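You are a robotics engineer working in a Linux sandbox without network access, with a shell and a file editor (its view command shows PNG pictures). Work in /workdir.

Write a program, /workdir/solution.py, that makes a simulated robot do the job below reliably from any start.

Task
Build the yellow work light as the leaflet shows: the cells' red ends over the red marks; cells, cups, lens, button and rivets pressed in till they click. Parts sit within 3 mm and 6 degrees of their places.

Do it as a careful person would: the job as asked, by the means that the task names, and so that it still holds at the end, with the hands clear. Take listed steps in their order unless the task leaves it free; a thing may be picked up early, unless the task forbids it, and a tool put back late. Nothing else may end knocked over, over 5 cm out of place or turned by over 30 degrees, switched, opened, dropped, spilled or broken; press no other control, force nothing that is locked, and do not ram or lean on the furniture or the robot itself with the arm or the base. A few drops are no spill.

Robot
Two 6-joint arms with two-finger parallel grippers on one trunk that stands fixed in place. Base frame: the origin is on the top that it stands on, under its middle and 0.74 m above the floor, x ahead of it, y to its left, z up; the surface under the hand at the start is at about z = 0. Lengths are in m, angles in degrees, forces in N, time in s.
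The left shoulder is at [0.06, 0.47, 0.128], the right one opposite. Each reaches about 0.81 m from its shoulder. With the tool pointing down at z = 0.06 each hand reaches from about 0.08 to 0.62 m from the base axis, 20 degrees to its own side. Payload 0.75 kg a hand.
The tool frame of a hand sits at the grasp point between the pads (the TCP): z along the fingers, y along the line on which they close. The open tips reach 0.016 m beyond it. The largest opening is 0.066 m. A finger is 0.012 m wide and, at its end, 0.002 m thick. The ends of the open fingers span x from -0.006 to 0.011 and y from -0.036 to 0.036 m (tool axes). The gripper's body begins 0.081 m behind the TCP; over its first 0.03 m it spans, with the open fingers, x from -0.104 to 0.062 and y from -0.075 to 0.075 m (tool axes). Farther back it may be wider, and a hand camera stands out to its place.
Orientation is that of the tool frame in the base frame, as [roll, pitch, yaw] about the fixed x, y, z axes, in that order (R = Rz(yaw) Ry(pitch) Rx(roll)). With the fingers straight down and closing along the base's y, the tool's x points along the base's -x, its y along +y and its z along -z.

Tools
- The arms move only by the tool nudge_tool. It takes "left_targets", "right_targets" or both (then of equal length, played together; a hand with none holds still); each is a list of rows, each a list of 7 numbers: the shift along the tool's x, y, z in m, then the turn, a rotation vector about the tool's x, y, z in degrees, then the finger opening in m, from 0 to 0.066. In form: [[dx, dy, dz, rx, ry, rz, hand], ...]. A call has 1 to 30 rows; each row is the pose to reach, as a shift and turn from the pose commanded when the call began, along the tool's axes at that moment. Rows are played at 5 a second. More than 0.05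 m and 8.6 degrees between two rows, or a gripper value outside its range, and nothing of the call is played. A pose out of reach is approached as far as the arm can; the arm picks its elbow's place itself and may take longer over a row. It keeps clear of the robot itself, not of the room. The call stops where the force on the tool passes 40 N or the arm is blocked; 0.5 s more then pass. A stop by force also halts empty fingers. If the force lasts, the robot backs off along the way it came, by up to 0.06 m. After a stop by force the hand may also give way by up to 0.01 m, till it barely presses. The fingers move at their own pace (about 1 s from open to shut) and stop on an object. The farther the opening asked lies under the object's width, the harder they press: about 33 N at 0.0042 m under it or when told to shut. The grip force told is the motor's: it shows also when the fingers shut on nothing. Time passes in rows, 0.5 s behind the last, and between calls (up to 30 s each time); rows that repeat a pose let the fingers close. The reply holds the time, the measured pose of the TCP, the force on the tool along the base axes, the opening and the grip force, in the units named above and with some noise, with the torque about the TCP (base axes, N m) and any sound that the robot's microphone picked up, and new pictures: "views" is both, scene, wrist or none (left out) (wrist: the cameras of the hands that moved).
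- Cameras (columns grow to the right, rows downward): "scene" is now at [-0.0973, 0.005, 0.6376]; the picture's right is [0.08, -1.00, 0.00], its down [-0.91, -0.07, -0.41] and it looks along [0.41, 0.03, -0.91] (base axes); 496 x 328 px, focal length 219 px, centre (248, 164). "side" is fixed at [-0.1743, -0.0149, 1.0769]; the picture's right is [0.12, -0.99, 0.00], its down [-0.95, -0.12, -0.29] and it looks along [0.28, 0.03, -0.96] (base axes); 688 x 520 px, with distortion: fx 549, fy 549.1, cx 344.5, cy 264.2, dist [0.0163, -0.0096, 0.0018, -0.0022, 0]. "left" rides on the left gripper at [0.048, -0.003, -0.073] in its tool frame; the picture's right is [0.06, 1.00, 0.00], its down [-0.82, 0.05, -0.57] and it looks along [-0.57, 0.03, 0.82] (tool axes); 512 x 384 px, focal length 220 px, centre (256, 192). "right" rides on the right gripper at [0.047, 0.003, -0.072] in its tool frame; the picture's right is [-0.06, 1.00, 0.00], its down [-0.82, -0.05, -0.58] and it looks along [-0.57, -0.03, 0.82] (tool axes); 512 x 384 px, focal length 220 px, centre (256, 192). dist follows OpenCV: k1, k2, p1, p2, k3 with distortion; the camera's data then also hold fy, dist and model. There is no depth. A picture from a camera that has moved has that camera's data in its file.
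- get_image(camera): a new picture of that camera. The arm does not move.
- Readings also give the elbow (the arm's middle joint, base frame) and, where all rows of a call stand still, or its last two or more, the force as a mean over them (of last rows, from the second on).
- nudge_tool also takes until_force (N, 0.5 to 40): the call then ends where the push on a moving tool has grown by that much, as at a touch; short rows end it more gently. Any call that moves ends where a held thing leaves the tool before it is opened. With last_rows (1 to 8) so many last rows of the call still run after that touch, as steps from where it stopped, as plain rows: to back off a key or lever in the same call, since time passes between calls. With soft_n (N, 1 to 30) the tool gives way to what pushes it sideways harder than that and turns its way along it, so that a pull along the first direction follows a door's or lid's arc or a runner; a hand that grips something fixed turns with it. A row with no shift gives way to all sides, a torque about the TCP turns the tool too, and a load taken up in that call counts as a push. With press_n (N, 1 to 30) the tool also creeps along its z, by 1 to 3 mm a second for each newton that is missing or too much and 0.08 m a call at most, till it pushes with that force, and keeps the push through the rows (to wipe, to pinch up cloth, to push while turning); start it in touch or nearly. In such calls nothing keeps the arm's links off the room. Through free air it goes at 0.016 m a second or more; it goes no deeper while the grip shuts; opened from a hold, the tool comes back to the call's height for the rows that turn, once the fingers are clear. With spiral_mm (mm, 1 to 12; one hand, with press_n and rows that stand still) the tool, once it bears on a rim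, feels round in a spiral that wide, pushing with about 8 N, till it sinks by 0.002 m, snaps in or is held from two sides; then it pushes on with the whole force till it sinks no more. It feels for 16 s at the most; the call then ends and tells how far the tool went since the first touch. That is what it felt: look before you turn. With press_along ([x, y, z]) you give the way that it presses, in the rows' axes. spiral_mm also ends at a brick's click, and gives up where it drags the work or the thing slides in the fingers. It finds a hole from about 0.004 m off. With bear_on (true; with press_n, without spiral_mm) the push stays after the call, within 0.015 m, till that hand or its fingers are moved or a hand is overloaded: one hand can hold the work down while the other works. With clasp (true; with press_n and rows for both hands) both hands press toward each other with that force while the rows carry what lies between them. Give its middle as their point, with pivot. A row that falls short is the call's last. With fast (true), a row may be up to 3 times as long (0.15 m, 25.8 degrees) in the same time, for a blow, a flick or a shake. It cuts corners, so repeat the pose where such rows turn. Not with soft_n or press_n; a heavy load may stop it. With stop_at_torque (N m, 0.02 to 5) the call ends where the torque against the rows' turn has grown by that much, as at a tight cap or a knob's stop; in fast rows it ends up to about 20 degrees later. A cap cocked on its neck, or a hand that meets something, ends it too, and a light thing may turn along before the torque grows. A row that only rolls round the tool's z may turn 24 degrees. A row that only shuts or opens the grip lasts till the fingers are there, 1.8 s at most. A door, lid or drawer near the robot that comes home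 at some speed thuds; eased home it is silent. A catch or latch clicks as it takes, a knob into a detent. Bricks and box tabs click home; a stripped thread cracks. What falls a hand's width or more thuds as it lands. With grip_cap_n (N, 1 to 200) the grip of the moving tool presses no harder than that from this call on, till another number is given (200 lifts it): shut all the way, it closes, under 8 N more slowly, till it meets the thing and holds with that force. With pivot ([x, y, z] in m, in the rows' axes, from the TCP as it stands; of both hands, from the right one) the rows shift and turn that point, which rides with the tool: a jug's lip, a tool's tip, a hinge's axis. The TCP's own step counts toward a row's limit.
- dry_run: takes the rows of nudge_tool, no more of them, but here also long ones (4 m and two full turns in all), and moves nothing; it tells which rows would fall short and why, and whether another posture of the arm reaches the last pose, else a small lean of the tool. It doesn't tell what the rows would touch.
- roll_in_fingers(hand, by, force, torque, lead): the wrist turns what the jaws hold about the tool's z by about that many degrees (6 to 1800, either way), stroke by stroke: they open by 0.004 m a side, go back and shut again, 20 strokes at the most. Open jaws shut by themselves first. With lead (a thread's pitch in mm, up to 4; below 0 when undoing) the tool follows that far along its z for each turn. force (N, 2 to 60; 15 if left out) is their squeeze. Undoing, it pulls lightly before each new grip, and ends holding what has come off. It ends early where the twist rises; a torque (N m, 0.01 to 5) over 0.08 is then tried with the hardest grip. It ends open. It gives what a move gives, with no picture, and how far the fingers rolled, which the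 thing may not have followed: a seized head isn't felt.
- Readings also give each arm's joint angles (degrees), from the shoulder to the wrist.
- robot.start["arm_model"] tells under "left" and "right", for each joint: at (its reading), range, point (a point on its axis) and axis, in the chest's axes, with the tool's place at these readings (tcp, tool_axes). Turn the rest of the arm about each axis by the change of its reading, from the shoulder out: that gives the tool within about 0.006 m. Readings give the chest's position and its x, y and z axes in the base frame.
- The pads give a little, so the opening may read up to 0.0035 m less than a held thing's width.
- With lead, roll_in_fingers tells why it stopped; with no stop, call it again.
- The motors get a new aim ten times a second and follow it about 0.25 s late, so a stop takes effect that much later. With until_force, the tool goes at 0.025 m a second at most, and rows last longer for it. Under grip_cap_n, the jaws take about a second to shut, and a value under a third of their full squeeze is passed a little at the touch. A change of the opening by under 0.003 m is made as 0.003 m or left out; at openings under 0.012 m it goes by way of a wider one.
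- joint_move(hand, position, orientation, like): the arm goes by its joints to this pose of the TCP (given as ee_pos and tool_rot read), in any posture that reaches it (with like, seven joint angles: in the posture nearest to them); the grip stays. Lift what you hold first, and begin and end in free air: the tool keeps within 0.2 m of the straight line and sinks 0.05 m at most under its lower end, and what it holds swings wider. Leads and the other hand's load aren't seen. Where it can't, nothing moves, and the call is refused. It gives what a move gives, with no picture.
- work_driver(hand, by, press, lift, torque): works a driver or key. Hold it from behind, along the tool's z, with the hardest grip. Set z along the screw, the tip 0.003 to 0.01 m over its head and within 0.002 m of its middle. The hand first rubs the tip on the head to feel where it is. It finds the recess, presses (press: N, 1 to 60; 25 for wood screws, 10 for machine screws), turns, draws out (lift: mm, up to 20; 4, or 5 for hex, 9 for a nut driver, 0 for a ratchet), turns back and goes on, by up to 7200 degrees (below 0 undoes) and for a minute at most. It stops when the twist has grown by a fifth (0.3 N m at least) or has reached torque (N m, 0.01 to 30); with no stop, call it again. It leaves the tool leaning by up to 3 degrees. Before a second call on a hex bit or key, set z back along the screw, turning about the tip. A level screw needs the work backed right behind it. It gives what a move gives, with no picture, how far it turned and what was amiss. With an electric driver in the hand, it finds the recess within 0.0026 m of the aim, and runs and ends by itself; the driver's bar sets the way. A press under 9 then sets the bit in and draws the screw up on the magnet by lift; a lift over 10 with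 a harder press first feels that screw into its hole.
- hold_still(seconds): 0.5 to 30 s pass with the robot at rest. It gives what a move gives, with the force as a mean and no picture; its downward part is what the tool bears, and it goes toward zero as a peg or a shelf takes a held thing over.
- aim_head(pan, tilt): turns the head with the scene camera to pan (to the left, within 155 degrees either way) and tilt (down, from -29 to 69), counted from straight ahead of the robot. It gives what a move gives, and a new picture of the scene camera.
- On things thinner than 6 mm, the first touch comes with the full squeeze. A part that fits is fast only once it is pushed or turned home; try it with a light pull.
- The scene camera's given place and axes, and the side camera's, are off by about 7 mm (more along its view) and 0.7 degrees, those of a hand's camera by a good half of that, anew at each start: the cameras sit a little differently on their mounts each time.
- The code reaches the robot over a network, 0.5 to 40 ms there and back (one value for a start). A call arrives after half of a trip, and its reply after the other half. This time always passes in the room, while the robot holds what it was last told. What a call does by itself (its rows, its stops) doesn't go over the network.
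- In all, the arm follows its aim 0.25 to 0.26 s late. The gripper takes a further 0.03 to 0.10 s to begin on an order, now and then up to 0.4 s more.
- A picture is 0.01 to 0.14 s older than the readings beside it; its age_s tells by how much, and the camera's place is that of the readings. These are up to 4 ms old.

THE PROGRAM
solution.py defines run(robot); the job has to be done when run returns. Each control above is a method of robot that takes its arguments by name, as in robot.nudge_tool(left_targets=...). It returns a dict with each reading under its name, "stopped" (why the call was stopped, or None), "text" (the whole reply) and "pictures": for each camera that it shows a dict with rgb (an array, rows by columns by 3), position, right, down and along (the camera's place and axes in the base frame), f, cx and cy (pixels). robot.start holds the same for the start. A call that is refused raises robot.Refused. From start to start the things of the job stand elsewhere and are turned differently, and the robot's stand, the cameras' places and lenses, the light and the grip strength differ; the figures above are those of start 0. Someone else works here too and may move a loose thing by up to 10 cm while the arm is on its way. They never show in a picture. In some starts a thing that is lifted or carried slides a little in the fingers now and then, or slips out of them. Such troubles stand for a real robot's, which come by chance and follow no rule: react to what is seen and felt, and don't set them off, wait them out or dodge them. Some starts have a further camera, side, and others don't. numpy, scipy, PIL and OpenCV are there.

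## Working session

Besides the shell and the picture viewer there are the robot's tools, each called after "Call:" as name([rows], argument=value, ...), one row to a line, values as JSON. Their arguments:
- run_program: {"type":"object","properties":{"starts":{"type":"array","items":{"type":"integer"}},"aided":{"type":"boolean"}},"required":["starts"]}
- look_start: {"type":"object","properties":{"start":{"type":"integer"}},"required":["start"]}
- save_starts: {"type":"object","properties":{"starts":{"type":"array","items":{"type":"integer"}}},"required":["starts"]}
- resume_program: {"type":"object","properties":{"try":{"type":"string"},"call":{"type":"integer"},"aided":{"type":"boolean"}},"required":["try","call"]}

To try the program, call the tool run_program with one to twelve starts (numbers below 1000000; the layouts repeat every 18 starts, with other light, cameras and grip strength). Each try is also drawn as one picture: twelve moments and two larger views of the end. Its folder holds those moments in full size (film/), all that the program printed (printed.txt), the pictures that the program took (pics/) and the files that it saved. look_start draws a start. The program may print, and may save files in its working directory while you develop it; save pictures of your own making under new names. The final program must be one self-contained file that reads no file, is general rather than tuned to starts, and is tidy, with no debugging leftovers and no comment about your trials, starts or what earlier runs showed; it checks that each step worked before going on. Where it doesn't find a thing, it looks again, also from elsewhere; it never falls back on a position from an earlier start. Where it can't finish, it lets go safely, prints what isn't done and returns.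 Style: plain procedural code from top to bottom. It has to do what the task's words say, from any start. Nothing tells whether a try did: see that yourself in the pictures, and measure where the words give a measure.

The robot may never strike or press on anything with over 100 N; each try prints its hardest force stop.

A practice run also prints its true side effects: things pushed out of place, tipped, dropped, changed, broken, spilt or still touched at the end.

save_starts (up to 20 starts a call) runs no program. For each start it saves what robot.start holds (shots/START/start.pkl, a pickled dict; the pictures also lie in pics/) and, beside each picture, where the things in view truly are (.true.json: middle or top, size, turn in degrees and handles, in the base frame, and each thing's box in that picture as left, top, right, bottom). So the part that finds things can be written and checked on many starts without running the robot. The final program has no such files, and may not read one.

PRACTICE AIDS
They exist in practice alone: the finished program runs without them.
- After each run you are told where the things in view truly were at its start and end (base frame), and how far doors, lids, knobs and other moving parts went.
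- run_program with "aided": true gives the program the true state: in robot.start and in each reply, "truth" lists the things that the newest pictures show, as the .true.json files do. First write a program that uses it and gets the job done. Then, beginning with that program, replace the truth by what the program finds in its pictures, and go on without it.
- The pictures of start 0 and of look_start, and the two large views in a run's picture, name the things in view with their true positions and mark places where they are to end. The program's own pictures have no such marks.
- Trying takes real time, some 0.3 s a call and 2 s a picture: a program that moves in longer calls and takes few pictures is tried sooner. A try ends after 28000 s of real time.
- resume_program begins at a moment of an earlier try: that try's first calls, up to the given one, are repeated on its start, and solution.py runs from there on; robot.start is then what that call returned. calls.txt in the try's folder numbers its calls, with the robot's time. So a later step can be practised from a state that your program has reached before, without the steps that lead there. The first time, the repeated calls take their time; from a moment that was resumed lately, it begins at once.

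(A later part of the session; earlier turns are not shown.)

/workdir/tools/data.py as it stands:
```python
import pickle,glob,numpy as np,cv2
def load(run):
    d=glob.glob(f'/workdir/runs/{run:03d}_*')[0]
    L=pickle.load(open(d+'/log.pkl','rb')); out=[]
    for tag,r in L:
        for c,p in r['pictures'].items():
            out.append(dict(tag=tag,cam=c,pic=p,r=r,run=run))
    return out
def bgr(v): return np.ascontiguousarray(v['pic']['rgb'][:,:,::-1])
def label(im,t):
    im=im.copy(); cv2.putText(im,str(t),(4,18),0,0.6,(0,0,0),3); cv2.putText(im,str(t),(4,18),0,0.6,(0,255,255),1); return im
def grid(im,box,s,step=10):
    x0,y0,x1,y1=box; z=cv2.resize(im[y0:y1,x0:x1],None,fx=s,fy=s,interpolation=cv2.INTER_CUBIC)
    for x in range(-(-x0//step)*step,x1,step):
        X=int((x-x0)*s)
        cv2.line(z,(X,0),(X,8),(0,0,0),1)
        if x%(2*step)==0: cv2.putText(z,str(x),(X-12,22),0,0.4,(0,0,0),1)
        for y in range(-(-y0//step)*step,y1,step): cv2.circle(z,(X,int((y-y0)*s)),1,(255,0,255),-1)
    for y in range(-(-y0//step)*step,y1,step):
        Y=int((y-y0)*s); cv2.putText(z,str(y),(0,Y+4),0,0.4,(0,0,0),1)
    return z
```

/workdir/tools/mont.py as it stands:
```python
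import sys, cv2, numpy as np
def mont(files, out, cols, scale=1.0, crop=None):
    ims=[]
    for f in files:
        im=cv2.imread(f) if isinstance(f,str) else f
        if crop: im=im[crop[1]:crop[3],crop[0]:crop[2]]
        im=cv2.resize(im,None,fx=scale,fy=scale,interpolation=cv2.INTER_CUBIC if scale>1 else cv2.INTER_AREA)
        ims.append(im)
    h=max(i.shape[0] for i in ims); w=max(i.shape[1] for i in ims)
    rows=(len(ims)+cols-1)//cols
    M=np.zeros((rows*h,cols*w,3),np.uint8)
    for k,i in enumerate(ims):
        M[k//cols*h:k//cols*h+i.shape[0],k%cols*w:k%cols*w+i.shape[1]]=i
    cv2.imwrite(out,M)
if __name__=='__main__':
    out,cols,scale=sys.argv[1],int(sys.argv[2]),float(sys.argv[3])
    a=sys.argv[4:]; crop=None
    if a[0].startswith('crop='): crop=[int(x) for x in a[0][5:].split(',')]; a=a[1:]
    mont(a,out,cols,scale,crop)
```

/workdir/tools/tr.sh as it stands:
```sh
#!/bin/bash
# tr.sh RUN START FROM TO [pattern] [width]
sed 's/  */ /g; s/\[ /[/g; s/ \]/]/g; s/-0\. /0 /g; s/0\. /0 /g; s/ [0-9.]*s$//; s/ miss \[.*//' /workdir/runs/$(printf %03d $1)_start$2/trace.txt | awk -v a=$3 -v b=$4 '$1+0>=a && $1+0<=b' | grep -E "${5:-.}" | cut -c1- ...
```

```bash
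cd /workdir; cat src/40_arms.py src/47_moves.py
```

```text
# ---------------------------------------------------------------------------------------------
# The arms
# ---------------------------------------------------------------------------------------------

SHOULDERS = {"left": np.array([60, 470, 128.1]), "right": np.array([60, -470, 128.1])}
UPPER_ARM, ELBOW_OFFSET, FOREARM, WRIST_TO_TCP = 300.0, 59.55, 300.0, 199.8
LOWEST = np.array([-170, -98, 30, -170, 12, -172])
HIGHEST = np.array([170, 67, 174, 170, 123, 172])

# Friction holds a joint while its aim stays within SLACK of a point SAG beyond the joint's angle;
# the shoulder's share grows with the reach. A joint rests at the edge of that band after a RUN_UP.
# Under load it yields by GIVE degrees for each N m.
SLACK = np.array([0.14, 0.94, 0.37, 0.14, 0.15, 0.16])
SAG = np.array([0.0, -1.11, -0.44, 0.0, 0.0, 0.0])
RUN_UP = np.array([0.3, 0.7, 0.3, -0.6, -0.3, 0.5])
DOWNWARD = np.array([0, 1, 1, 0, -1, 0])
GIVE = 1 / np.array([3.0, 5.8, 6.0, 1.4, 1.4, 0.7])


def forward(hand, q):
    """The tool's pose for the angles of waist, shoulder, elbow, forearm, wrist and hand."""
    return (shift(*SHOULDERS[hand]) @ turn(z=q[0]) @ turn(y=q[1]) @ shift(ELBOW_OFFSET, 0, UPPER_ARM) @ turn(y=q[2])
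            @ shift(z=FOREARM) @ turn(z=q[3]) @ turn(y=q[4]) @ turn(z=q[5]) @ shift(z=WRIST_TO_TCP))


def inverse(hand, pose):
    wrist = pose[:3, 3] - WRIST_TO_TCP * pose[:3, 2] - SHOULDERS[hand]
    upper, bend = np.hypot(UPPER_ARM, ELBOW_OFFSET), np.arctan2(ELBOW_OFFSET, UPPER_ARM)
    knee = np.arccos(np.clip((wrist @ wrist - upper ** 2 - FOREARM ** 2) / (2 * upper * FOREARM), -1, 1))
    shoulder = (np.arctan2(np.hypot(*wrist[:2]), wrist[2]) - bend
                - np.arctan2(FOREARM * np.sin(knee), upper + FOREARM * np.cos(knee)))
    arm = np.array([heading(wrist), shoulder / RAD, (knee + bend) / RAD])
    rest = (turn(z=arm[0]) @ turn(y=arm[1] + arm[2])).T @ pose
    return np.r_[arm, heading(rest[:2, 2]), np.arccos(np.clip(rest[2, 2], -1, 1)) / RAD, heading(rest[2, :2] * (-1, 1))]


def joints_for(arm, pose):
    """The motors' angles that truly bring the tool to a pose."""
    return inverse(arm["hand"], pose) - arm["offsets"]


def lead(q, sides):
    """How far beyond these angles the aims must lie for joints that move to these sides to get there."""
    reach = UPPER_ARM * np.sin(q[1] * RAD) + ELBOW_OFFSET * np.cos(q[1] * RAD) + FOREARM * np.sin((q[1] + q[2]) * RAD)
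    return (SAG + SLACK * sides) * (1, reach / 500, 1, 1, 1, 1)


def yielding(arm, q):
    """How far beyond these angles the aims must lie for each newton with which the fingertips are to press down."""
    poses = np.array([forward(arm["hand"], q + arm["offsets"] + step) @ TIP for step in np.eye(7, 6, -1) * 0.01])
    return GIVE * (poses[0, 2, 3] - poses[1:, 2, 3]) / (10 * RAD)


def in_range(q, margin=0.0):
    return bool(np.all(q > LOWEST + margin) and np.all(q < HIGHEST - margin))


def suits(arm, pose, margin):
    """Whether an arm reaches a pose with some degrees to spare, without stretching past the mast."""
    wrist = apply(pose, (0, 0, -WRIST_TO_TCP))
    return in_range(joints_for(arm, pose), margin) and (wrist[0] > 60 or wrist[1] * np.sign(SHOULDERS[arm["hand"]][1]) > 40)


def tool(arm):
    return forward(arm["hand"], arm["joints"] + arm["offsets"])


def read_pose(reply, hand):
    pose = shift(*np.array(reply[hand + "_ee_pos"]) * 1000)
    pose[:3, :3] = Rotation.from_euler("xyz", reply[hand + "_tool_rot"], degrees=True).as_matrix()
    return pose


def given_pose(picture):
    pose = shift(*np.array(picture["position"]) * 1000)
    pose[:3, :3] = Rotation.from_matrix(np.array([picture["right"], picture["down"], picture["along"]]).T).as_matrix()
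    return pose


def call(job, control, **details):
    """Works one of the robot's controls and takes in its readings."""
    try:
        reply = getattr(job["robot"], control)(**details)
    except job["robot"].Refused as refusal:
        raise Trouble(refusal)
    take_readings(job, reply)
    return reply


def take_readings(job, reply):
    job["clicks"] += any(sound in str(reply.get("heard")) for sound in ("snap", "click"))
    for hand, arm in job["arms"].items():
        arm["joints"] = inverse(hand, read_pose(reply, hand))
        arm["posture"] = reply[hand + "_joint angles"]
        arm["elbow"] = np.array(reply[hand + "_elbow"]) * 1000
        arm["opening"] = reply[hand + "_opening"] * 1000
        arm["force"] = np.array(reply.get(hand + "_mean force", reply[hand + "_force"]))


def rows_for(arm, aims):
    start = forward(arm["hand"], arm["aim"])
    steps = [step_between(start, forward(arm["hand"], aim)) for aim in aims]
    return {arm["hand"] + "_targets": [[*(step[:3] / 1000).tolist(), *step[3:].tolist(), arm["grip"] / 1000] for step in steps]}


def row_lengths(hand, way):
    """The steps along a way of joint angles, as shares of the longest row."""
    poses = [forward(hand, q) for q in way]
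    steps = np.array([step_between(a, b) for a, b in zip(poses, poses[1:])])
    return np.maximum(np.linalg.norm(steps[:, :3], axis=1) / 44, np.linalg.norm(steps[:, 3:], axis=1) / 7.6)


def play(job, arm, aims, **options):
    """Sends the arm through aims for its joints, one to a row, till the last or till it is stopped."""
    way = [arm["aim"], *aims]
    aims = np.vstack([np.linspace(a, b, int(length / 1.08) + 2)[1:] for a, b, length in zip(way, aims, row_lengths(arm["hand"], way))])
    for part in np.array_split(aims, -(-len(aims) // 22)):
        reply = call(job, "nudge_tool", **rows_for(arm, part), **options)
        arm["aim"] = part[-1]
        if "out of reach" in reply["text"]:
            reply = dict(reply, stopped="the arm cannot get there")
        if reply["stopped"]:
            arm.update(aim=arm["joints"], adrift=True)
            break
    return reply


def reset_aim(job, arm):
    """Gives the motors a known aim, since all rows count from it."""
    pose = forward(arm["hand"], arm["joints"])
    arm.update(aim=arm["joints"], adrift=False)
    call(job, "joint_move", hand=arm["hand"], position=(pose[:3, 3] / 1000).tolist(), like=list(arm["posture"]),
         orientation=Rotation.from_matrix(pose[:3, :3]).as_euler("xyz", degrees=True).tolist())


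def glide(hand, way, easing=0.4, pace=1.0):
    """Spaces rows along a way of joint angles, so that the arm starts and ends gently."""
    way = np.vstack([np.linspace(a, b, int(abs(b - a).max() / 4) + 2)[:-1] for a, b in zip(way, way[1:])] + [way[-1]])
    lengths = np.r_[0, np.cumsum(row_lengths(hand, way))]
    marks = [0.0]
    while len(marks) == 1 or marks[-1] < lengths[-1]:
        marks.append(marks[-1] + min(pace, 0.4 + marks[-1], easing * (lengths[-1] - marks[-1] + easing / 8)))
    return list(np.array([np.interp(marks[1:], lengths, joint) for joint in way.T]).T)


# ---------------------------------------------------------------------------------------------
# Moving the hands
# ---------------------------------------------------------------------------------------------

def raised(pose, height):
    return shift(z=height) @ pose


def home(arm):
    return shift(290, 1.06 * SHOULDERS[arm["hand"]][1], 260) @ turn(y=180)


def moving_points(arm):
    points = hand_points(max(arm["opening"], arm["grip"]))
    return np.vstack([points, apply(arm["hold"], skin(arm["held"]["kind"]))]) if arm["held"] else points


def free_move(job, arm, aims):
    """Plays rows through free air."""
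    reply = play(job, arm, aims)
    if reply["stopped"]:
        raise Trouble(reply["stopped"])
    arm["adrift"] |= bool(np.any(abs(arm["aim"] - arm["joints"] - lead(arm["joints"], 0)) > SLACK + 0.9))


def within_reach(arm, pose):
    """Draws a pose toward the shoulder as far as it takes to keep the elbow bent."""
    inward = unit((SHOULDERS[arm["hand"]] - apply(pose, (0, 0, -WRIST_TO_TCP))) * (1, 1, 0))
    for _ in range(30):
        if joints_for(arm, pose)[2] > LOWEST[2] + 1:
            break
        pose = shift(*3 * inward) @ pose
    return pose


def route(arm, start, goal, points, level, bow):
    """Poses across the table, swung about the shoulder and bowed aside, with the lowest point above `level`."""
    ends = [within_reach(arm, raised(pose, max(0, level - apply(pose, points)[:, 2].min()))) for pose in (start, goal)]
    first, last = (joints_for(arm, pose) for pose in ends)
    lows = [apply(pose, points)[:, 2].min() for pose in ends]
    count = int(max((np.linalg.norm(goal[:3, 3] - start[:3, 3]) + np.linalg.norm(bow)) / 18, abs(last - first).max() / 10)) + 3
    poses = []
    for part in np.linspace(0, 1, count):
        pose = forward(arm["hand"], first + (last - first) * part + arm["offsets"])
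        lift = np.interp(part, (0, 1), lows) - apply(pose, points)[:, 2].min()
        poses.append(within_reach(arm, shift(*np.multiply(bow, np.sin(np.pi * part)), lift) @ pose))
    return poses


def find_route(job, arm, start, goal, margin):
    """The lowest clear way to above the goal, as joint angles, or None."""
    points, around = moving_points(arm), []
    for solid, into, doubt in obstacles(job, arm["held"]):
        ends = min(clearance([(solid, into, doubt)], apply(raised(pose, 100), points), margin + 2) for pose in (start, goal))
        around.append((solid, into, doubt - (margin + 2 - ends)))
    bows = [(0, 0)] + [(size * np.cos(a), size * np.sin(a)) for size in (50, 110) for a in np.arange(4) * np.pi / 2]
    for bow in bows:
        for level in (16, 30, 45, 60, 75, 100, 150) if bow == (0, 0) else (75, 130):
            poses = route(arm, start, raised(goal, 10), points, max(level, margin), bow)
            way = [joints_for(arm, pose) for pose in poses]
            if all(in_range(q, -2) for q in way) and abs(np.diff(way, axis=0)).max() < 40 and clearance(
                    around, np.vstack([apply(pose, points) for pose in poses[1:-1]]), margin) >= margin:
                return way
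    return None


def find_way(job, arm, goal, margin):
    """A clear way from where the arm is to above the goal, if need be by way of its home, or None."""
    way = find_route(job, arm, tool(arm), goal, margin)
    if way is None:
        legs = [find_route(job, arm, *ends, margin) for ends in ((tool(arm), home(arm)), (home(arm), goal))]
        return None if None in legs else legs[0] + legs[1]
    return way


def travel(job, arm, goal, margin=14, easing=0.4):
    """Goes up, across, and straight down to the goal."""
    if arm["adrift"]:
        rise(job, arm, 15)
        reset_aim(job, arm)
    way = find_way(job, arm, goal, margin)
    if way is None:
        raise Trouble("no clear way")
    across = [q + lead(q, -DOWNWARD) for q in way]
    top = forward(arm["hand"], way[-1] + arm["offsets"])[2, 3] - goal[2, 3]
    down = [q + lead(q, DOWNWARD) for q in plumb_line(arm, goal, top)[::-1]]
    arm.update(bias=np.zeros(6), sides=DOWNWARD)
    free_move(job, arm, glide(arm["hand"], [arm["aim"], across[0]], 0.8) + glide(arm["hand"], across, 0.7)
              + glide(arm["hand"], across[-1:] + down, easing))
    check_hold(arm)


def plumb_line(arm, pose, height):
    """The joint angles along the way from a pose straight up."""
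    return [joints_for(arm, within_reach(arm, raised(pose, z))) for z in np.linspace(0, height, int(height / 10) + 2)]


def aim_at(arm, q):
    """The aims that bring the joints to these angles, going on as they last came down."""
    return q + lead(q, arm["sides"]) + arm["bias"]


def run_up(job, arm, goal):
    """Backs every joint off and brings it slowly onto a pose in free air, learning how far short it stays."""
    end, above = plumb_line(arm, goal, 7)
    arm["sides"] = np.sign(end - above + RUN_UP / 5)
    run, aim = end - above + arm["sides"] * abs(RUN_UP), aim_at(arm, end)
    back = end - run + lead(end, -arm["sides"]) + arm["bias"]
    free_move(job, arm, [back] * 2 + [aim - run * part for part in (1, 0.72, 0.46, 0.25, 0.1, 0.02, 0)])
    arm["bias"] = np.clip(arm["bias"] + 0.7 * (end - arm["joints"]), -1.5, 1.5)


def align(job, arm, goal, point, tolerance):
    """Comes onto a pose again and again, till a point of the tool is right over its place."""
    for attempt in range(6):
        miss = apply(tool(arm), point) - apply(goal, point)
        twist = np.linalg.norm(step_between(goal, tool(arm))[3:])
        if max(np.linalg.norm(miss[:2]), abs(miss[2]) / 4, twist * 1.4) < tolerance + 0.08 * attempt ** 2:
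            return
        run_up(job, arm, goal)
    raise Trouble("the arm does not come onto its pose")


def height_over(arm, goal):
    return tool(arm)[2, 3] - goal[2, 3]


def sink(job, arm, goal):
    """Goes straight down to the goal in short steps, for as long as the tool follows."""
    lag, clicks = 0.0, job["clicks"]
    while height_over(arm, goal) > 0.8:
        before = height_over(arm, goal)
        level = max(before - 6, 0) - lag
        start, end = arm["aim"], aim_at(arm, joints_for(arm, within_reach(arm, raised(goal, level))))
        reply = play(job, arm, [start + (end - start) * part for part in (0.4, 0.72, 0.92, 1)])
        lag = np.clip(0.7 * (height_over(arm, goal) - level), -1, 1.5)
        if reply["stopped"] or job["clicks"] > clicks or before - height_over(arm, goal) < 0.8:
            break


def ease_off(job, arm):
    """Takes the push off what the tool bears on."""
    play(job, arm, [(arm["aim"] + aim_at(arm, arm["joints"])) / 2, arm["joints"] + lead(arm["joints"], 0)])


def rise(job, arm, height):
    """Goes straight up from where the tool is, each joint first taking up its slack."""
    line = plumb_line(arm, tool(arm), max(height, 5))
    line = [q + lead(q, np.clip((line[1] - line[0]) / 0.2, -1, 1)) for q in line]
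    free_move(job, arm, line[:1] + glide(arm["hand"], line, 0.8, 0.5))


def set_grip(job, arm, opening):
    arm["grip"] = float(np.clip(opening, 0, 66))
    play(job, arm, [arm["aim"]] * 2)


def holding(arm):
    return abs(arm["opening"] + 1.5 - arm["width"]) < 4.5


def check_hold(arm):
    if arm["held"] and not holding(arm):
        raise Trouble("the %s is not in the fingers" % arm["held"]["kind"])


def park(job, arm):
    if np.linalg.norm(tool(arm)[:3, 3] - home(arm)[:3, 3]) > 40:
        travel(job, arm, home(arm), easing=0.8)


def clear_hands(job):
    for arm in job["arms"].values():
        park(job, arm)
    return True
```

```bash
cd /workdir; tools/tr.sh 29 121 27 100 "" 150; echo; tools/tr.sh 29 130 338 385 "" 150
```

```text
 27 63 site [238. 36. 165.] [(-30, 'lens', False)]
 29 69 fit lens r28 s0.92 n182 step [5. 3. -0.1 -0.2 0 0.6] at [332.9 35. -0.1 24.6]
 29 69 fit cup r28 s0.87 n27 step [-3.3 5.9 0.2 -0.1 0 -0.] at [354.1 -73.4 0.2 0.]
 29 69 inspect lens True
 29 69 site [238. 36. 165.] [(-30, 'lens', True)]
 31 72 reset left [-1 -32 -7 -6 -20 -1]
 33 74 fit lens r28 s0.95 n135 step [0.5 -0.4 -1. 0.2 0 -0.] at [333.5 34.9 -1.1 24.6]
 33 74 inspect lens True
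 33 74 plan lens cost 2.7 left open 47 tool [302.1 20.5 20.7 -180 0 -155.4] -> [352.8 429.9 21.8 180 0 120.]
 36 82 fit lens r9 s0.74 n99 step [-1.1 -0.6 0 0 -0.2 -0.5] at [332.8 33.8 -1. 24.1]
 37 84 align 1 from [0.2 1.4 -3.6 0.1 0.3 0.1] to [0 -0.3 0.2 0.1 -0.1 0.2] trim [5 -26 -1 -3 3 -5]
 40 88 sink 0.3,-0.4,10.3/4 -0.4,0.8,4.4/4 -0.0,0.3,-0.7/4
 41 90 grip 35.1 33.2
 42 92 TEXT stopped in row 3 (left hand): the held thing left the tool; the commanded pose is now the measured one
 42 92 TROUBLE Trying again: stopped in row 3 (left hand): the held thing left the tool; the commanded pose is now the measured one
 45 96 site [238. 36. 165.] [(-30, 'lens', False)]
 47 98 reset left [2 -33 2 5 -10 -7]
 49 102 fit lens r28 s0.92 n132 step [-1.2 1.5 -0.7 0 0 0.3] at [331.5 34.7 -0.7 24.5]
 49 102 inspect lens True
 49 102 site [238. 36. 165.] [(-30, 'lens', True)]
 51 105 fit lens r28 s0.96 n136 step [0 -0.2 -0.3 0 0 0.] at [331.6 34.6 -1. 24.5]
 51 105 inspect lens True
 51 105 plan lens cost 2.9 left open 47 tool [363. 48.9 20.8 -180 0 24.5] -> [352.8 370.1 21.8 180 0 -120.]
 55 114 fit lens r9 s0.82 n108 step [1.1 -0.1 -2. 0 0.2 0.1] at [332.6 34.9 -3. 24.6]
 56 117 align 1 from [-1.3 -0.3 0.5 0.2 -0.2 -0.3] to [-0.7 0 -0.5 0 0 -0.] trim [8 -1 -26 -7 28 -15]
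 59 121 sink -0.3,-0.2,8.3/5 -0.3,0.3,1.1/3 -0.2,0.4,0.2/4
 60 122 grip 35.1 33.3
 62 124 hold True step [-1.6 0.7 13.7 0.2 8. 0.5] open 36.3
 63 125 TEXT stopped in row 1 (left hand): the held thing left the tool; the commanded pose is now the measured one
 63 125 TROUBLE Trying again: stopped in row 1 (left hand): the held thing left the tool; the commanded pose is now the measured one
 66 129 site [238. 36. 165.] [(-30, 'lens', False)]
 68 131 reset left [2 -26 -12 -1 -4 3]
 70 136 SHORT 1 0.6 ['stopped', 'text', 'time', "left joints allow a turn about the tool's z of", 'chest position', 'chest axes', 'head pan, tilt', 't
 70 136 fit lens r28 s0.92 n131 step [-3.7 1.9 -0.5 0 -0.1 0.8] at [332. 37.8 -0.5 24.6]
 70 136 inspect lens True
 70 136 site [238. 36. 165.] [(-30, 'lens', True)]
 72 140 fit lens r28 s0.94 n134 step [0.6 -0.2 -0.5 0 0 -0.] at [332.6 37.8 -1. 24.5]
 72 140 inspect lens True
 72 140 plan lens cost 4.4 left open 47 tool [324.9 34.2 20.8 -180 0 -155.5] -> [365.8 407.4 21.8 180 0 120.]
 75 148 fit lens r9 s0.84 n100 step [2.2 -0.5 -2. 0 -0.3 0.] at [334.9 38.2 -3. 24.6]
 76 150 align 1 from [-3.6 0.2 0.2 -0.1 0.3 -0.3] to [0.4 0.4 -1. 0.1 0.1 -0.1] trim [3 -7 -26 -1 17 -18]
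 79 154 sink 0.1,0.4,9.0/5 -0.1,0.7,1.1/4 0.1,0.4,0.4/4
 80 155 grip 35.1 32.8
 82 157 hold True step [3.1 0.4 -0.3 0.2 -0.7 0.3] open 35.1
 85 165 hold True step [-0.4 -0.3 -1.4 -0.1 1.3 -0.3] open 35.1
 86 168 align 0 from [-0.1 -0.5 0.3 -0.2 -0.1 -0.2] to [-0.1 -0.5 0.3 -0.2 -0.1 -0.2] trim [0 7 -5 12 5 -22]
 89 171 sink 0.2,-0.4,6.6/4 0.9,-0.5,1.0/11 0.9,-0.5,0.9/11
 94 177 fit lens r12 s0.87 n100 step [0.6 -0.4 -1. 0 0.1 0.2] at [370.9 398.8 -1. -59.7]
 94 177 site [238. 36. 165.] []
 94 177 plan back cost 1.5 left open 66 tool [139.9 124.5 20 180 0 73.] -> [241.4 35.1 20 180 0 165.]
 97 184 fit back r9 s0.92 n260 step [0.1 0 -0.1 -0.1 0 -0.] at [140.9 127.7 -0.1 -107.]
 97 184 align 0 from [0.3 0.1 -0.6 0.1 -0.1 -0.1] to [0.3 0.1 -0.6 0.1 -0.1 -0.1] trim [-1 -10 3 -4 0 -9]

338 612 fit lens r28 s0.96 n135 step [0.2 0.3 0.3 0 0 -0.] at [405.3 74.2 -0.5 90.9]
338 612 inspect lens True
338 612 plan lens cost 5.6 left open 47 tool [404.8 108.7 21.3 -180 0 90.9] -> [260.2 -24.1 66.3 180 0.2 15.2]
342 621 fit lens r9 s0.34 n44 step [-4.4 -6.4 1.4 -0.1 0 0.5] at [411.9 69.8 0.9 91.4]
342 621 TROUBLE Trying again: the lens has moved
344 624 STEP 9 lens
346 629 fit lens r28 s0.50 n70 step [-27.7 -6.1 0.6 0 0 0.5] at [411.9 46.5 0.1 91.4]
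346 629 inspect lens True
346 629 plan lens cost 5.9 left open 47 tool [411. 81. 21.9 180 0 91.4] -> [193.6 -42.2 66.5 -180 -0.2 -164.8]
350 639 fit lens r9 s0.49 n63 step [-5. -0.8 0.7 0 -0.1 -0.3] at [412.8 41.5 0.8 91.1]
351 642 align 1 from [-1. 3.8 -2.4 -0.1 0.1 0.2] to [0.4 0.4 -0.8 0.1 -0.1 0.] trim [4 -34 32 -7 -8 3]
354 646 sink 0.4,0.1,8.7/5 -0.0,0.0,3.1/5 -0.2,0.4,-0.9/4
355 647 grip 0.0 24.1
355 647 TROUBLE Trying again: the lens is not in the fingers
358 651 STEP 9 lens
360 656 fit lens r28 s0.68 n96 step [-28.4 -1.4 -0.4 0 0.1 0.4] at [414.5 13.2 -0.4 91.6]
360 656 inspect lens True
360 656 plan lens cost 6.2 right open 47 tool [415.5 -21.3 21.4 180 -0.1 -88.4] -> [260.2 -24.1 66.3 180 0.2 15.2]
364 668 fit lens r28 s0.70 n100 step [-17. 1. -1.1 -0.1 -0.2 0.4] at [414. -3.8 -1.5 91.9]
368 677 fit lens r9 s0.88 n115 step [-1. -0.2 0.5 0.1 0.1 0.1] at [414.2 -4.8 -1. 92.]
368 677 align 0 from [-0.3 -0.1 -4.3 0 -0.1 0.2] to [-0.3 -0.1 -4.3 0 -0.1 0.2] trim [4 -1 -47 2 43 24]
369 679 sink -1.2,-0.9,0.5/3
370 680 grip 35.0 33.1
372 682 hold True step [-0.8 -0.1 0.2 -0.1 0.3 0.1] open 35.0
374 688 fit back r10 s0.96 n139 step [0.1 0.4 -0.3 -0.1 -0.6 -0.4] at [243. -28.4 -0.5 14.8]
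374 688 sight [-14. 61.] doubt 0.69 foreseen 0.63
377 693 hold True step [-1.1 0 0.1 0 0.1 0.] open 35.0
377 693 track [0 0.4 -0.2 0 0.3 0.3]
378 696 align 1 from [-1.1 -1.1 -2.9 -0.2 -0.4 -0.3] to [0.5 -0.4 -0.4 -0.2 0.2 0.1] trim [7 -29 5 0 0 16]
380 698 sink -0.0,0.2,4.1/6 0.4,0.5,3.8/13
384 703 TEXT heard: snap
385 704 press 0.1,0.0,-0.5/12 0.1,0.0,-0.5/19 0.1,0.1,-0.6/23 -0.3,-0.1,-1.9/32 -0.1,-0.4,-1.5/1
```

```bash
cd /workdir; cat tools/snap.py tools/dev.py | head -80; ls runs/029_start130 | head; ls runs/029_start130/pics | head -5; du -sh runs/029_start130; df -h /workdir | tail -1
```

```text
import sys,glob,pickle,os,time
sys.path.insert(0,'/workdir/tools')
exec(''.join(open(f).read() for f in sorted(glob.glob('/workdir/src/[0-9]*.py'))))
from mont import mont
from data import label
np.set_printoptions(precision=2,suppress=True,linewidth=200)
_C={}
def rundir(run,start=None): return glob.glob(f'/workdir/runs/{run:03d}_start{"*" if start is None else start}')[0]
def snaps(d):
    if d not in _C: _C.clear(); _C[d]=pickle.load(open(d+'/snaps.pkl','rb'))
    return _C[d]
def renew(job):
    b=job.get('back')
    if b and 'solids' in b:
        n=min(i for i,x in enumerate(b['solids']) if x[2]=='green'); b['solids']=SOLIDS['back']+b['solids'][n:]; b['shape']=shape(b['solids'],2.5)
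def snap(d,call):
    S=snaps(d); k=[i for i,s in enumerate(S) if s[0]>=call][0]; n,h,st,pic,tr=S[k]; job=pickle.loads(st); arm=job['arms'][h]; renew(job)
    F=sorted((f for f in glob.glob(f'{d}/pics/*.png') if f.endswith(('left.png','right.png')) and not os.path.basename(f).startswith('000')),key=lambda f:int(os.path.basename(f).split('_')[0]))
    pic=dict(pic,rgb=cv2.imread(F[k])[:,:,::-1]); view=make_view(pic,tool(arm)@arm['mount']); hide_fingers(view,arm['mount'],arm['opening']); view['picture']=pic; view['call']=n; view['truth']=tr
    return job,arm,view
def overlay(view,items,s=2,box=None,txt=''):
    """items: (solid,pose,others,colour)"""
    im=cv2.resize(np.ascontiguousarray(view['picture']['rgb'][:,:,::-1]),None,fx=s,fy=s,interpolation=cv2.INTER_CUBIC)
    for solid,pose,others,col in items:
        L=outline(view,solid,pose,others)
        for p in project(view,apply(inv(view['pose'])@pose,L['edges'][:,:3])): cv2.circle(im,tuple(int(v) for v in (p+.5)*s*16-8),16,col,-1,cv2.LINE_AA,4)
    if box is not None: im=im[int(box[1]*s):int(box[3]*s),int(box[0]*s):int(box[2]*s)]
    return label(im,f"{view['call']} {txt}")
def show(job,arm,view,s=2,box=None,txt=''):
    return overlay(view,[(shape_of(t),t['pose'],neighbours(job,t),(0,0,255) if t is arm['held'] else (0,255,0) if t['sure'] else (255,0,255)) for t in job['things'] if np.linalg.norm(t['pose'][:3,3]-view['pose'][:3,3])<330],s,box,txt)
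if __name__=='__main__':
    d=rundir(int(sys.argv[1]),int(sys.argv[2])); s=float(sys.argv[3]); ims=[]
    for c in sys.argv[4:]:
        job,arm,view=snap(d,int(c)); ims.append(show(job,arm,view,s,(0,0,512,int(os.environ.get('H',300)))))
    mont(ims,'/workdir/v/a.png',max(1,int(1600/512/s)))
import sys,glob,time
sys.path.insert(0,'/workdir/tools')
for _f in('10_geom','20_shapes','25_parts','30_vision','35_fingers'): exec(open(f'/workdir/src/{_f}.py').read())
from data import *
from mont import mont
np.set_printoptions(precision=2,suppress=True,linewidth=200)
def given(p):
    T=np.eye(4); T[:3,:3]=Rotation.from_matrix(np.array([p['right'],p['down'],p['along']]).T).as_matrix(); T[:3,3]=np.array(p['position'])*1000; return T
def toolpose(r,h):
    T=np.eye(4); T[:3,:3]=Rotation.from_euler('xyz',r[h+'_tool_rot'],degrees=True).as_matrix(); T[:3,3]=np.array(r[h+'_ee_pos'])*1000; return T
def draw(view,res,s=2,box=None,txt=''):
    im=np.clip(view['rgb'][:,:,::-1]*(0.6+0.4*view['open'][:,:,None]),0,255).astype(np.uint8); im=cv2.resize(im,None,fx=s,fy=s,interpolation=cv2.INTER_CUBIC)
    for r in res if isinstance(res,list) else [res]:
        if 'lines' not in r: continue
        px=project(view,apply(inv(view['pose'])@r['pose'],r['lines']['edges'][:,:3]))
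        for p,w,lw in zip(px,r['weight'],r['lines']['weight']):
            cv2.circle(im,tuple(int(v) for v in (p+.5)*s*16-8),14,(0,255,0) if w>0.2*lw else (255,0,255),-1,cv2.LINE_AA,4)
    if box is not None: im=im[int(box[1]*s):int(box[3]*s),int(box[0]*s):int(box[2]*s)]
    return label(im,txt)
def dark_mask(view):
    d=(view['features'][:,:,0]<-0.7)&(abs(view['features'][:,:,1]-0.25)<0.35); d[:120]=0
    n,lab=cv2.connectedComponents(d.astype(np.uint8)); m=np.isin(lab,[k for k in set(lab[-1])|set(lab[200:,0])|set(lab[200:,-1]) if k])
    view['open']=1-cv2.dilate(m.astype(np.uint8),np.ones((7,7))).astype(np.float32)

def nominal(h):
    side=1 if h=='left' else -1
    T=np.eye(4); r=unit(np.array([side*0.0595,0.998,0])); a=unit(np.array([-0.574,side*0.0343,0.818])); T[:3,:3]=Rotation.from_matrix(np.array([r,np.cross(a,r),a]).T).as_matrix(); T[:3,3]=47.5,-3*side,-72.5; return T
_M={}
def mount_of(run,h):
    if (run,h) not in _M:
        v=[v for v in load(run) if v['cam']==h][0]; _M[run,h]=fit_mount(v['pic'],nominal(h),v['r'][h+'_opening']*1000)[1]
    return _M[run,h]
def hview(v):
    h=v['cam']; M=mount_of(v['run'],h); view=make_view(v['pic'],toolpose(v['r'],h)@M); hide_fingers(view,M,v['r'][h+'_opening']*1000); return view
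calls.txt
ck_075.pkl
ck_104.pkl
ck_132.pkl
ck_160.pkl
ck_187.pkl
ck_218.pkl
ck_248.pkl
ck_274.pkl
ck_304.pkl
000_left.json
000_left.png
000_right.json
000_right.png
000_scene.json
60M	runs/029_start130
/dev/vda        252G  4.6G   77G   6% /
```

```bash
cd /workdir; cat src/45_room.py src/70_plan.py
```

```text
# ---------------------------------------------------------------------------------------------
# Keeping clear of things
# ---------------------------------------------------------------------------------------------

FINGER = np.array([(x, y, 16.2 - depth) for depth in (0, 3, 6, 10, 14, 19, 25, 32, 40, 50, 62, 76)
                   for x in np.linspace(-1.5 - 0.36 * depth, 8.5 + 0.21 * depth, 3 + depth // 20)
                   for y in np.linspace(0.1 * depth, 1.6 + 0.42 * depth, 2 + depth // 30)])
BODY = np.array([(x, y, -81) for x in np.linspace(-104, 62, 11) for y in np.linspace(-75, 75, 10)]
                + [(x, y, -111) for x in (-104, -20, 62) for y in (-75, -25, 25, 75)]
                + [(x, y, z) for x, z in ((48, -72), (65, -60), (78, -79), (65, -100)) for y in (-24, -8, 8, 24)]
                + [(x, y, z) for x in (-45, 45) for y in (-45, 45) for z in (-160, -230)])

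# The robot's mast and arm bases; the next work place on the right, the leaflet and the wall behind it.
MAST = shape([cone(0, 0, 0, 20, 55, 55, "black")] + [cone(-0.3 * z, 0, z, z + 30, 36, 36, "black") for z in range(0, 400, 30)], 50)
BASES = [shape([cone(x, y, 0, 25, 108, 108, "black"), cone(x, y, 25, 170, 60, 60, "black")], 50) for x, y, _ in SHOULDERS.values()]
ROBOT = [(MAST, np.eye(4), 14)] + [(base, np.eye(4), 0) for base in BASES]
NEXT_PLACE = shape([box(-200, 430, -400, 0, 0, 35, "mat"), box(430, 900, -400, 0, 0, 300, "white")], 500)
LEAFLET, LEAFLET_LEAN = shape([box(0, 100, -212, 212, 0, 300, "white")], 500), turn(y=28)
WALL = shape([box(185, 300, -900, 900, 0, 900, "white")], 500)
ROUGH = 15


def hand_points(opening):
    return np.vstack([BODY] + [finger_points(FINGER, side, opening) for side in SIDES])


@cache
def skin(kind):
    """Points all over the space that a part takes up."""
    solid = SHAPES[kind]
    low, high = np.minimum(solid["low"], 0), solid["high"]
    points = np.stack(np.meshgrid(*(np.linspace(a, b, int((b - a) / 12) + 3) for a, b in zip(low, high))), -1).reshape(-1, 3)
    points = points[np.any((points == low) | (points == high), axis=1)]
    if not len(solid["boxes"]):
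        points[:, :2] /= np.maximum(np.linalg.norm(points[:, :2], axis=1, keepdims=True) / high[0], 1)
    return points


def corners(solid, margin=0):
    low, high = solid["low"] - margin, solid["high"] + margin
    return np.array([(x, y, z) for x in (low[0], high[0]) for y in (low[1], high[1]) for z in (low[2], high[2])])


def right_edge(job):
    return min(job["leaflet"][1, 3] - 660, -565)


def obstacles(job, *left_out):
    """What is in the way: each shape, the pose that leads into its axes, and how far off it may be."""
    found = list(ROBOT)
    if job["leaflet"] is not None:
        found += [(LEAFLET, inv(job["leaflet"] @ LEAFLET_LEAN), 8), (WALL, inv(job["leaflet"]), 8),
                  (NEXT_PLACE, shift(y=-right_edge(job)), 0)]
    return found + [(shape_of(thing), inv(thing["pose"]), 0 if thing["sure"] else ROUGH) for thing in job["things"]
                    if not any(thing is other for other in left_out)]


def form_of(thing):
    """Off the table the lens shows its rounded rim too, and an upright rivet's flank lies in the shade."""
    if thing["kind"] == "lens" and thing["pose"][2, 3] > 12:
        return "raised lens"
    if thing["kind"] == "rivet" and thing["pose"][2, 2] > 0.7:
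        return "upright rivet"
    return thing["kind"]


def shape_of(thing):
    return thing.get("shape") or SHAPES[form_of(thing)]


def distances(solid, points):
    """How far points lie outside a shape; below zero inside it."""
    x, y, z0, z1, r0, r1 = solid["cones"].T
    beside = np.hypot(points[:, :1] - x, points[:, 1:2] - y) - np.maximum(r0, r1)
    above = np.maximum(z0 - points[:, 2:], points[:, 2:] - z1)
    gaps = np.concatenate([np.dstack([beside, above, np.full_like(above, -99)]),
                           np.maximum(solid["boxes"][:, :3] - points[:, None], points[:, None] - solid["boxes"][:, 3:])], axis=1)
    return (np.linalg.norm(np.maximum(gaps, 0), axis=2) + np.minimum(gaps.max(axis=2), 0)).min(axis=1)


def clearance(things, points, enough):
    """The least gap between the points and the obstacles, up to `enough`."""
    least = enough
    for solid, into, doubt in things:
        local, reach = apply(into, points), max(least, 0) + doubt
        near = np.all((local > solid["low"] - reach) & (local < solid["high"] + reach), axis=1)
        if near.any():
            least = min(least, distances(solid, local[near]).min() - doubt)
    return least


def ground_gaps(obstacle, points):
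    """How far points lie from the ground that an obstacle takes up."""
    solid, into, _ = obstacle
    local = apply(into, points)
    if len(solid["cones"]) and not len(solid["boxes"]):
        return distances(solid, local.reshape(-1, 3)).reshape(points.shape[:-1])
    return np.linalg.norm(np.maximum(np.maximum(solid["low"] - local, local - solid["high"]), 0), axis=-1)


# ---------------------------------------------------------------------------------------------
# Choosing grips and places
# ---------------------------------------------------------------------------------------------

# A part that cannot be taken to its seat at a lower cost is first laid down elsewhere. While no
# grip at all is found, the job's "daring" raises this limit and lets the fingers come nearer to things.
DEAREST = 18


def grasps(kind, clumsy):
    """The tool's poses in a part's axes that grip it, each with its cost and the part's width there.

    The clumsy ones serve only for laying it aside.
    """
    grip, leans = GRIPS[kind], (0, 10, -10, 20, -20, 30, -30) + (39, -39, 45) * (kind == "rivet")
    ways = [(0, grip["width"], np.eye(4), 0)]
    if kind == "rivet" or kind == "cell" and clumsy:
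        ways += [(4.8 if kind == "rivet" else DEAREST, grip["width"], np.eye(4), 12 * side) for side in SIDES]
    if kind == "rivet" and clumsy:
        ways += [(DEAREST, 23, shift(7) @ turn(z=90), 0)]
    for (cost, width, way, roll), lean, along, spin in product(ways, leans, grip["alongs"], range(0, 360, grip["spin"])):
        sine, depth = np.sin(lean * RAD), grip["contact"] - grip["low"] - abs(roll) * (width + 10) / 160
        tip = shift(along + depth * sine, 0, grip["contact"]) @ turn(x=roll) @ shift(z=5 * abs(sine) - depth)
        yield (cost + abs(lean) / 8 + abs(along - grip["alongs"][0]) / 15, width,
               inv(lying(kind)) @ way @ turn(z=spin) @ tip @ turn(y=180 - lean) @ inv(TIP))


def pose_cost(arm, pose, opening, around, headroom, overlap=1):
    """How ill a pose suits an arm: infinite if it is out of reach, or the fingers overlap something by more than allowed."""
    if not suits(arm, pose, 4) or not suits(arm, raised(pose, headroom), 1):
        return np.inf
    q, points = joints_for(arm, pose), apply(pose, hand_points(opening))
    body = min(clearance(around, points[:len(BODY)], 7), points[:len(BODY), 2].min() - 3)
    gap = clearance(around, points[len(BODY):], body) if body > -1 else -np.inf
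    repeats = sum(np.linalg.norm((pose - tried)[:3] * (50, 50, 50, 1)) < 25 for tried in arm["tried"])
    awkward = max(0, 48 - q[2]) / 8 + max(0, 30 - q[4]) / 8 + abs(q[5]) / 200
    return (7 - gap) ** 2 / 5 + 10 * (gap < -1) + awkward + 1.5 * repeats if gap > -overlap else np.inf


def can_press(arm, pose, opening):
    """Whether the aims for a hard press at a pose stay as far from the mast as the robot demands."""
    q = joints_for(arm, pose)
    aim = forward(arm["hand"], q + lead(q, DOWNWARD) + 33 * yielding(arm, q))
    return clearance(ROBOT[:1], apply(aim, hand_points(opening)), 6) >= 6


def admitted(job, arm, pose, opening):
    """Whether the robot, which keeps clear of itself, lets a hand come to a pose beside its own arm's base."""
    inward = (SHOULDERS[arm["hand"]] - pose[:3, 3]) * (1, 1, 0)
    rows = rows_for(dict(arm, grip=opening), [joints_for(arm, shift(*3 * unit(inward)) @ pose)])
    return np.linalg.norm(inward) > 220 or "no clear posture" not in job["robot"].dry_run(**rows)["text"]


def plan(job, thing, pose, targets, limit=np.inf):
    """The best arm, grasp, opening and target for bringing a part from a pose to one of the targets, or None."""
    around, pressed, best = obstacles(job, thing), thing["kind"] in ("cell", "cup", "lens", "button"), None
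    ways, overlap, limit = list(grasps(thing["kind"], limit == np.inf)), 5 + job["daring"], limit + job["daring"]
    for arm in (arm for arm in job["arms"].values() if arm["known"]):
        for cost, width, grasp in ways:
            if cost >= limit:
                continue
            extra, opening = min((pose_cost(arm, pose @ grasp, width + room, around, 70, overlap) + (11 - room) / 4,
                                  min(width + room, 66)) for room in (11, 6, 4))
            for target in targets if cost + extra < limit and admitted(job, arm, pose @ grasp, opening) else ():
                camera = apply(target @ grasp, (60, 0, 0)) - job["back"]["pose"][:3, 3]
                total = cost + extra + min(np.linalg.norm(camera[:2]), 160) / 80 + 5 * ((target @ grasp)[2, 0] < -0.6)
                total += pose_cost(arm, target @ grasp, width + 6, around, 45) if total < limit else 0
                if total < limit and (not pressed or can_press(arm, target @ grasp, width)):
                    limit = total
                    best = {"cost": total, "arm": arm, "grasp": grasp, "width": width, "opening": opening, "target": target}
    return best


def seats(job, kind, seat):
    """The equal poses at which the fingers can leave a part in its seat."""
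    above = job["back"]["pose"] @ raised(seat, FITS[kind]["release"])
    return [above @ turn(z=spin) for spin in range(0, 360, FITS[kind]["spin"])]


def spines(places, length):
    """Points along the middle of a footprint, for rows of x, y and heading."""
    along = np.linspace(-length / 2, length / 2, int(length / 25) + 2)
    x, y, yaw = places.T[..., None]
    return np.dstack([x + along * np.cos(yaw * RAD), y + along * np.sin(yaw * RAD), 4 + 0 * x * along])


def from_shoulder(hand, points):
    return np.linalg.norm(points[..., :2] - SHOULDERS[hand][:2], axis=-1)


def grid(xs, ys, yaws):
    return np.stack(np.meshgrid(xs, ys, yaws), axis=-1).reshape(-1, 3).astype(float)


def choose_site(job):
    """Where to build the light so that the fewest parts have to be handled twice, and what lies in the way there."""
    back = job["back"]
    places = np.vstack([np.r_[back["pose"][:2, 3], heading(back["pose"][:, 0])],
                        grid(range(154, 400, 12), range(-156, 157, 12), range(0, 180, 15))])
    middle, ends = spines(places, 170), spines(places, 192)[:, (0, -1)]
    far = {hand: from_shoulder(hand, ends).max(axis=1) for hand in SHOULDERS}
    cost = 1.2 * (np.arange(len(places)) > 0) + np.maximum(np.minimum(*far.values()) - 480, 0) / 100
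    cost += 100 * (np.maximum(*far.values()) > 690) + 100 * (np.minimum(*far.values()) > 560)
    cost[1:] += 100 * (from_shoulder(nearer_arm(job, back)["hand"], places[1:]) > 545)
    fixed = obstacles(job, *job["things"])
    for obstacle, room in zip(fixed, (110, 80, 80, 75, 60, 60)):
        cost += np.maximum(room - ground_gaps(obstacle, middle).min(axis=1), 0) / 5
    gaps = []
    for thing in (thing for thing in job["things"] if thing is not back):
        gap = ground_gaps((shape_of(thing), inv(thing["pose"]), 0), middle).min(axis=1) - 30
        gap[0] = 99
        gaps.append((thing, gap))
        cost += (100 if thing["kind"] == "stand" else 1.1) * (gap < 14) + 0.3 * ramp(-gap, -30, -14)
        if thing["kind"] != "stand":
            cost += np.min([np.maximum(ramp(far[hand], 552, 580), ramp(from_shoulder(hand, thing["pose"][:3, 3]), 560, 600))
                            for hand in SHOULDERS], axis=0)
    best = cost.argmin()
    return flat(*places[best]), sorted(((gap[best], thing) for thing, gap in gaps if gap[best] < 40), key=lambda pair: pair[0])


def free_spots(job, thing, site):
    """Poses on the bare table, clear of the site, that suit a part which is to go there."""
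    kind = thing["kind"]
    length, width = FOOTPRINTS[kind][:2]
    places = grid(range(110, 440, 20), range(-400, 401, 20), (0,) if kind in ROUND else range(0, 360, 30))
    middle = spines(places, length - width)
    around = obstacles(job, thing) + [(SHAPES["back"], inv(site), 10)]
    gap = np.min([ground_gaps(obstacle, middle).min(axis=1) - obstacle[2] for obstacle in around], axis=0) - width / 2
    near = min(SHOULDERS, key=lambda hand: from_shoulder(hand, site[:3, 3]))
    serving = [hand for hand in SHOULDERS if hand == near or from_shoulder(hand, spines(np.array(
        [np.r_[site[:2, 3], heading(site[:, 0])]]), 192)).max() < 560]
    reach = np.min([from_shoulder(hand, places) for hand in serving], axis=0)
    fetch = from_shoulder(nearer_arm(job, thing)["hand"], places)
    cost = (np.maximum(50 - gap, 0) / 10 + np.maximum(abs(reach - 400) - 90, 0) / 15 + np.maximum(fetch - 520, 0) / 15
            + np.linalg.norm(places[:, :2] - footing(thing)[:2, 3], axis=1) / 150)
    while True:
        best = np.where(gap > 12, cost, np.inf).argmin()
        if gap[best] <= 12:
            return
        here = np.linalg.norm(places[:, :2] - places[best, :2], axis=1)
        yield [flat(*place) @ lying(kind) for place in places[(here < 1) & (gap > max(12, min(gap[best], 50) - 10))]]
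        gap[here < 45] = 0


def plan_aside(job, thing, site, then=None):
    """A plan for laying a part on a free spot, from which it can go to one of the poses `then`, or None."""
    for spots in islice(free_spots(job, thing, site), 10):
        if then:
            onward = [(choice["cost"], spot) for spot in spots if (choice := plan(job, thing, spot, then, DEAREST - 2))]
            spots = [spot for cost, spot in onward if cost < min(cost for cost, _ in onward) + 1.5]
        elif thing["kind"] not in ROUND:
            spots = sorted(spots, key=lambda spot: np.linalg.norm(step_between(thing["pose"], spot)[3:]))[:5]
        spots = [spot @ turn(z=spin) for spot in spots for spin in (range(0, 360, 45) if thing["kind"] in ROUND else (0,))]
        if spots and (choice := plan(job, thing, thing["pose"], spots)):
            return choice
    return None
```

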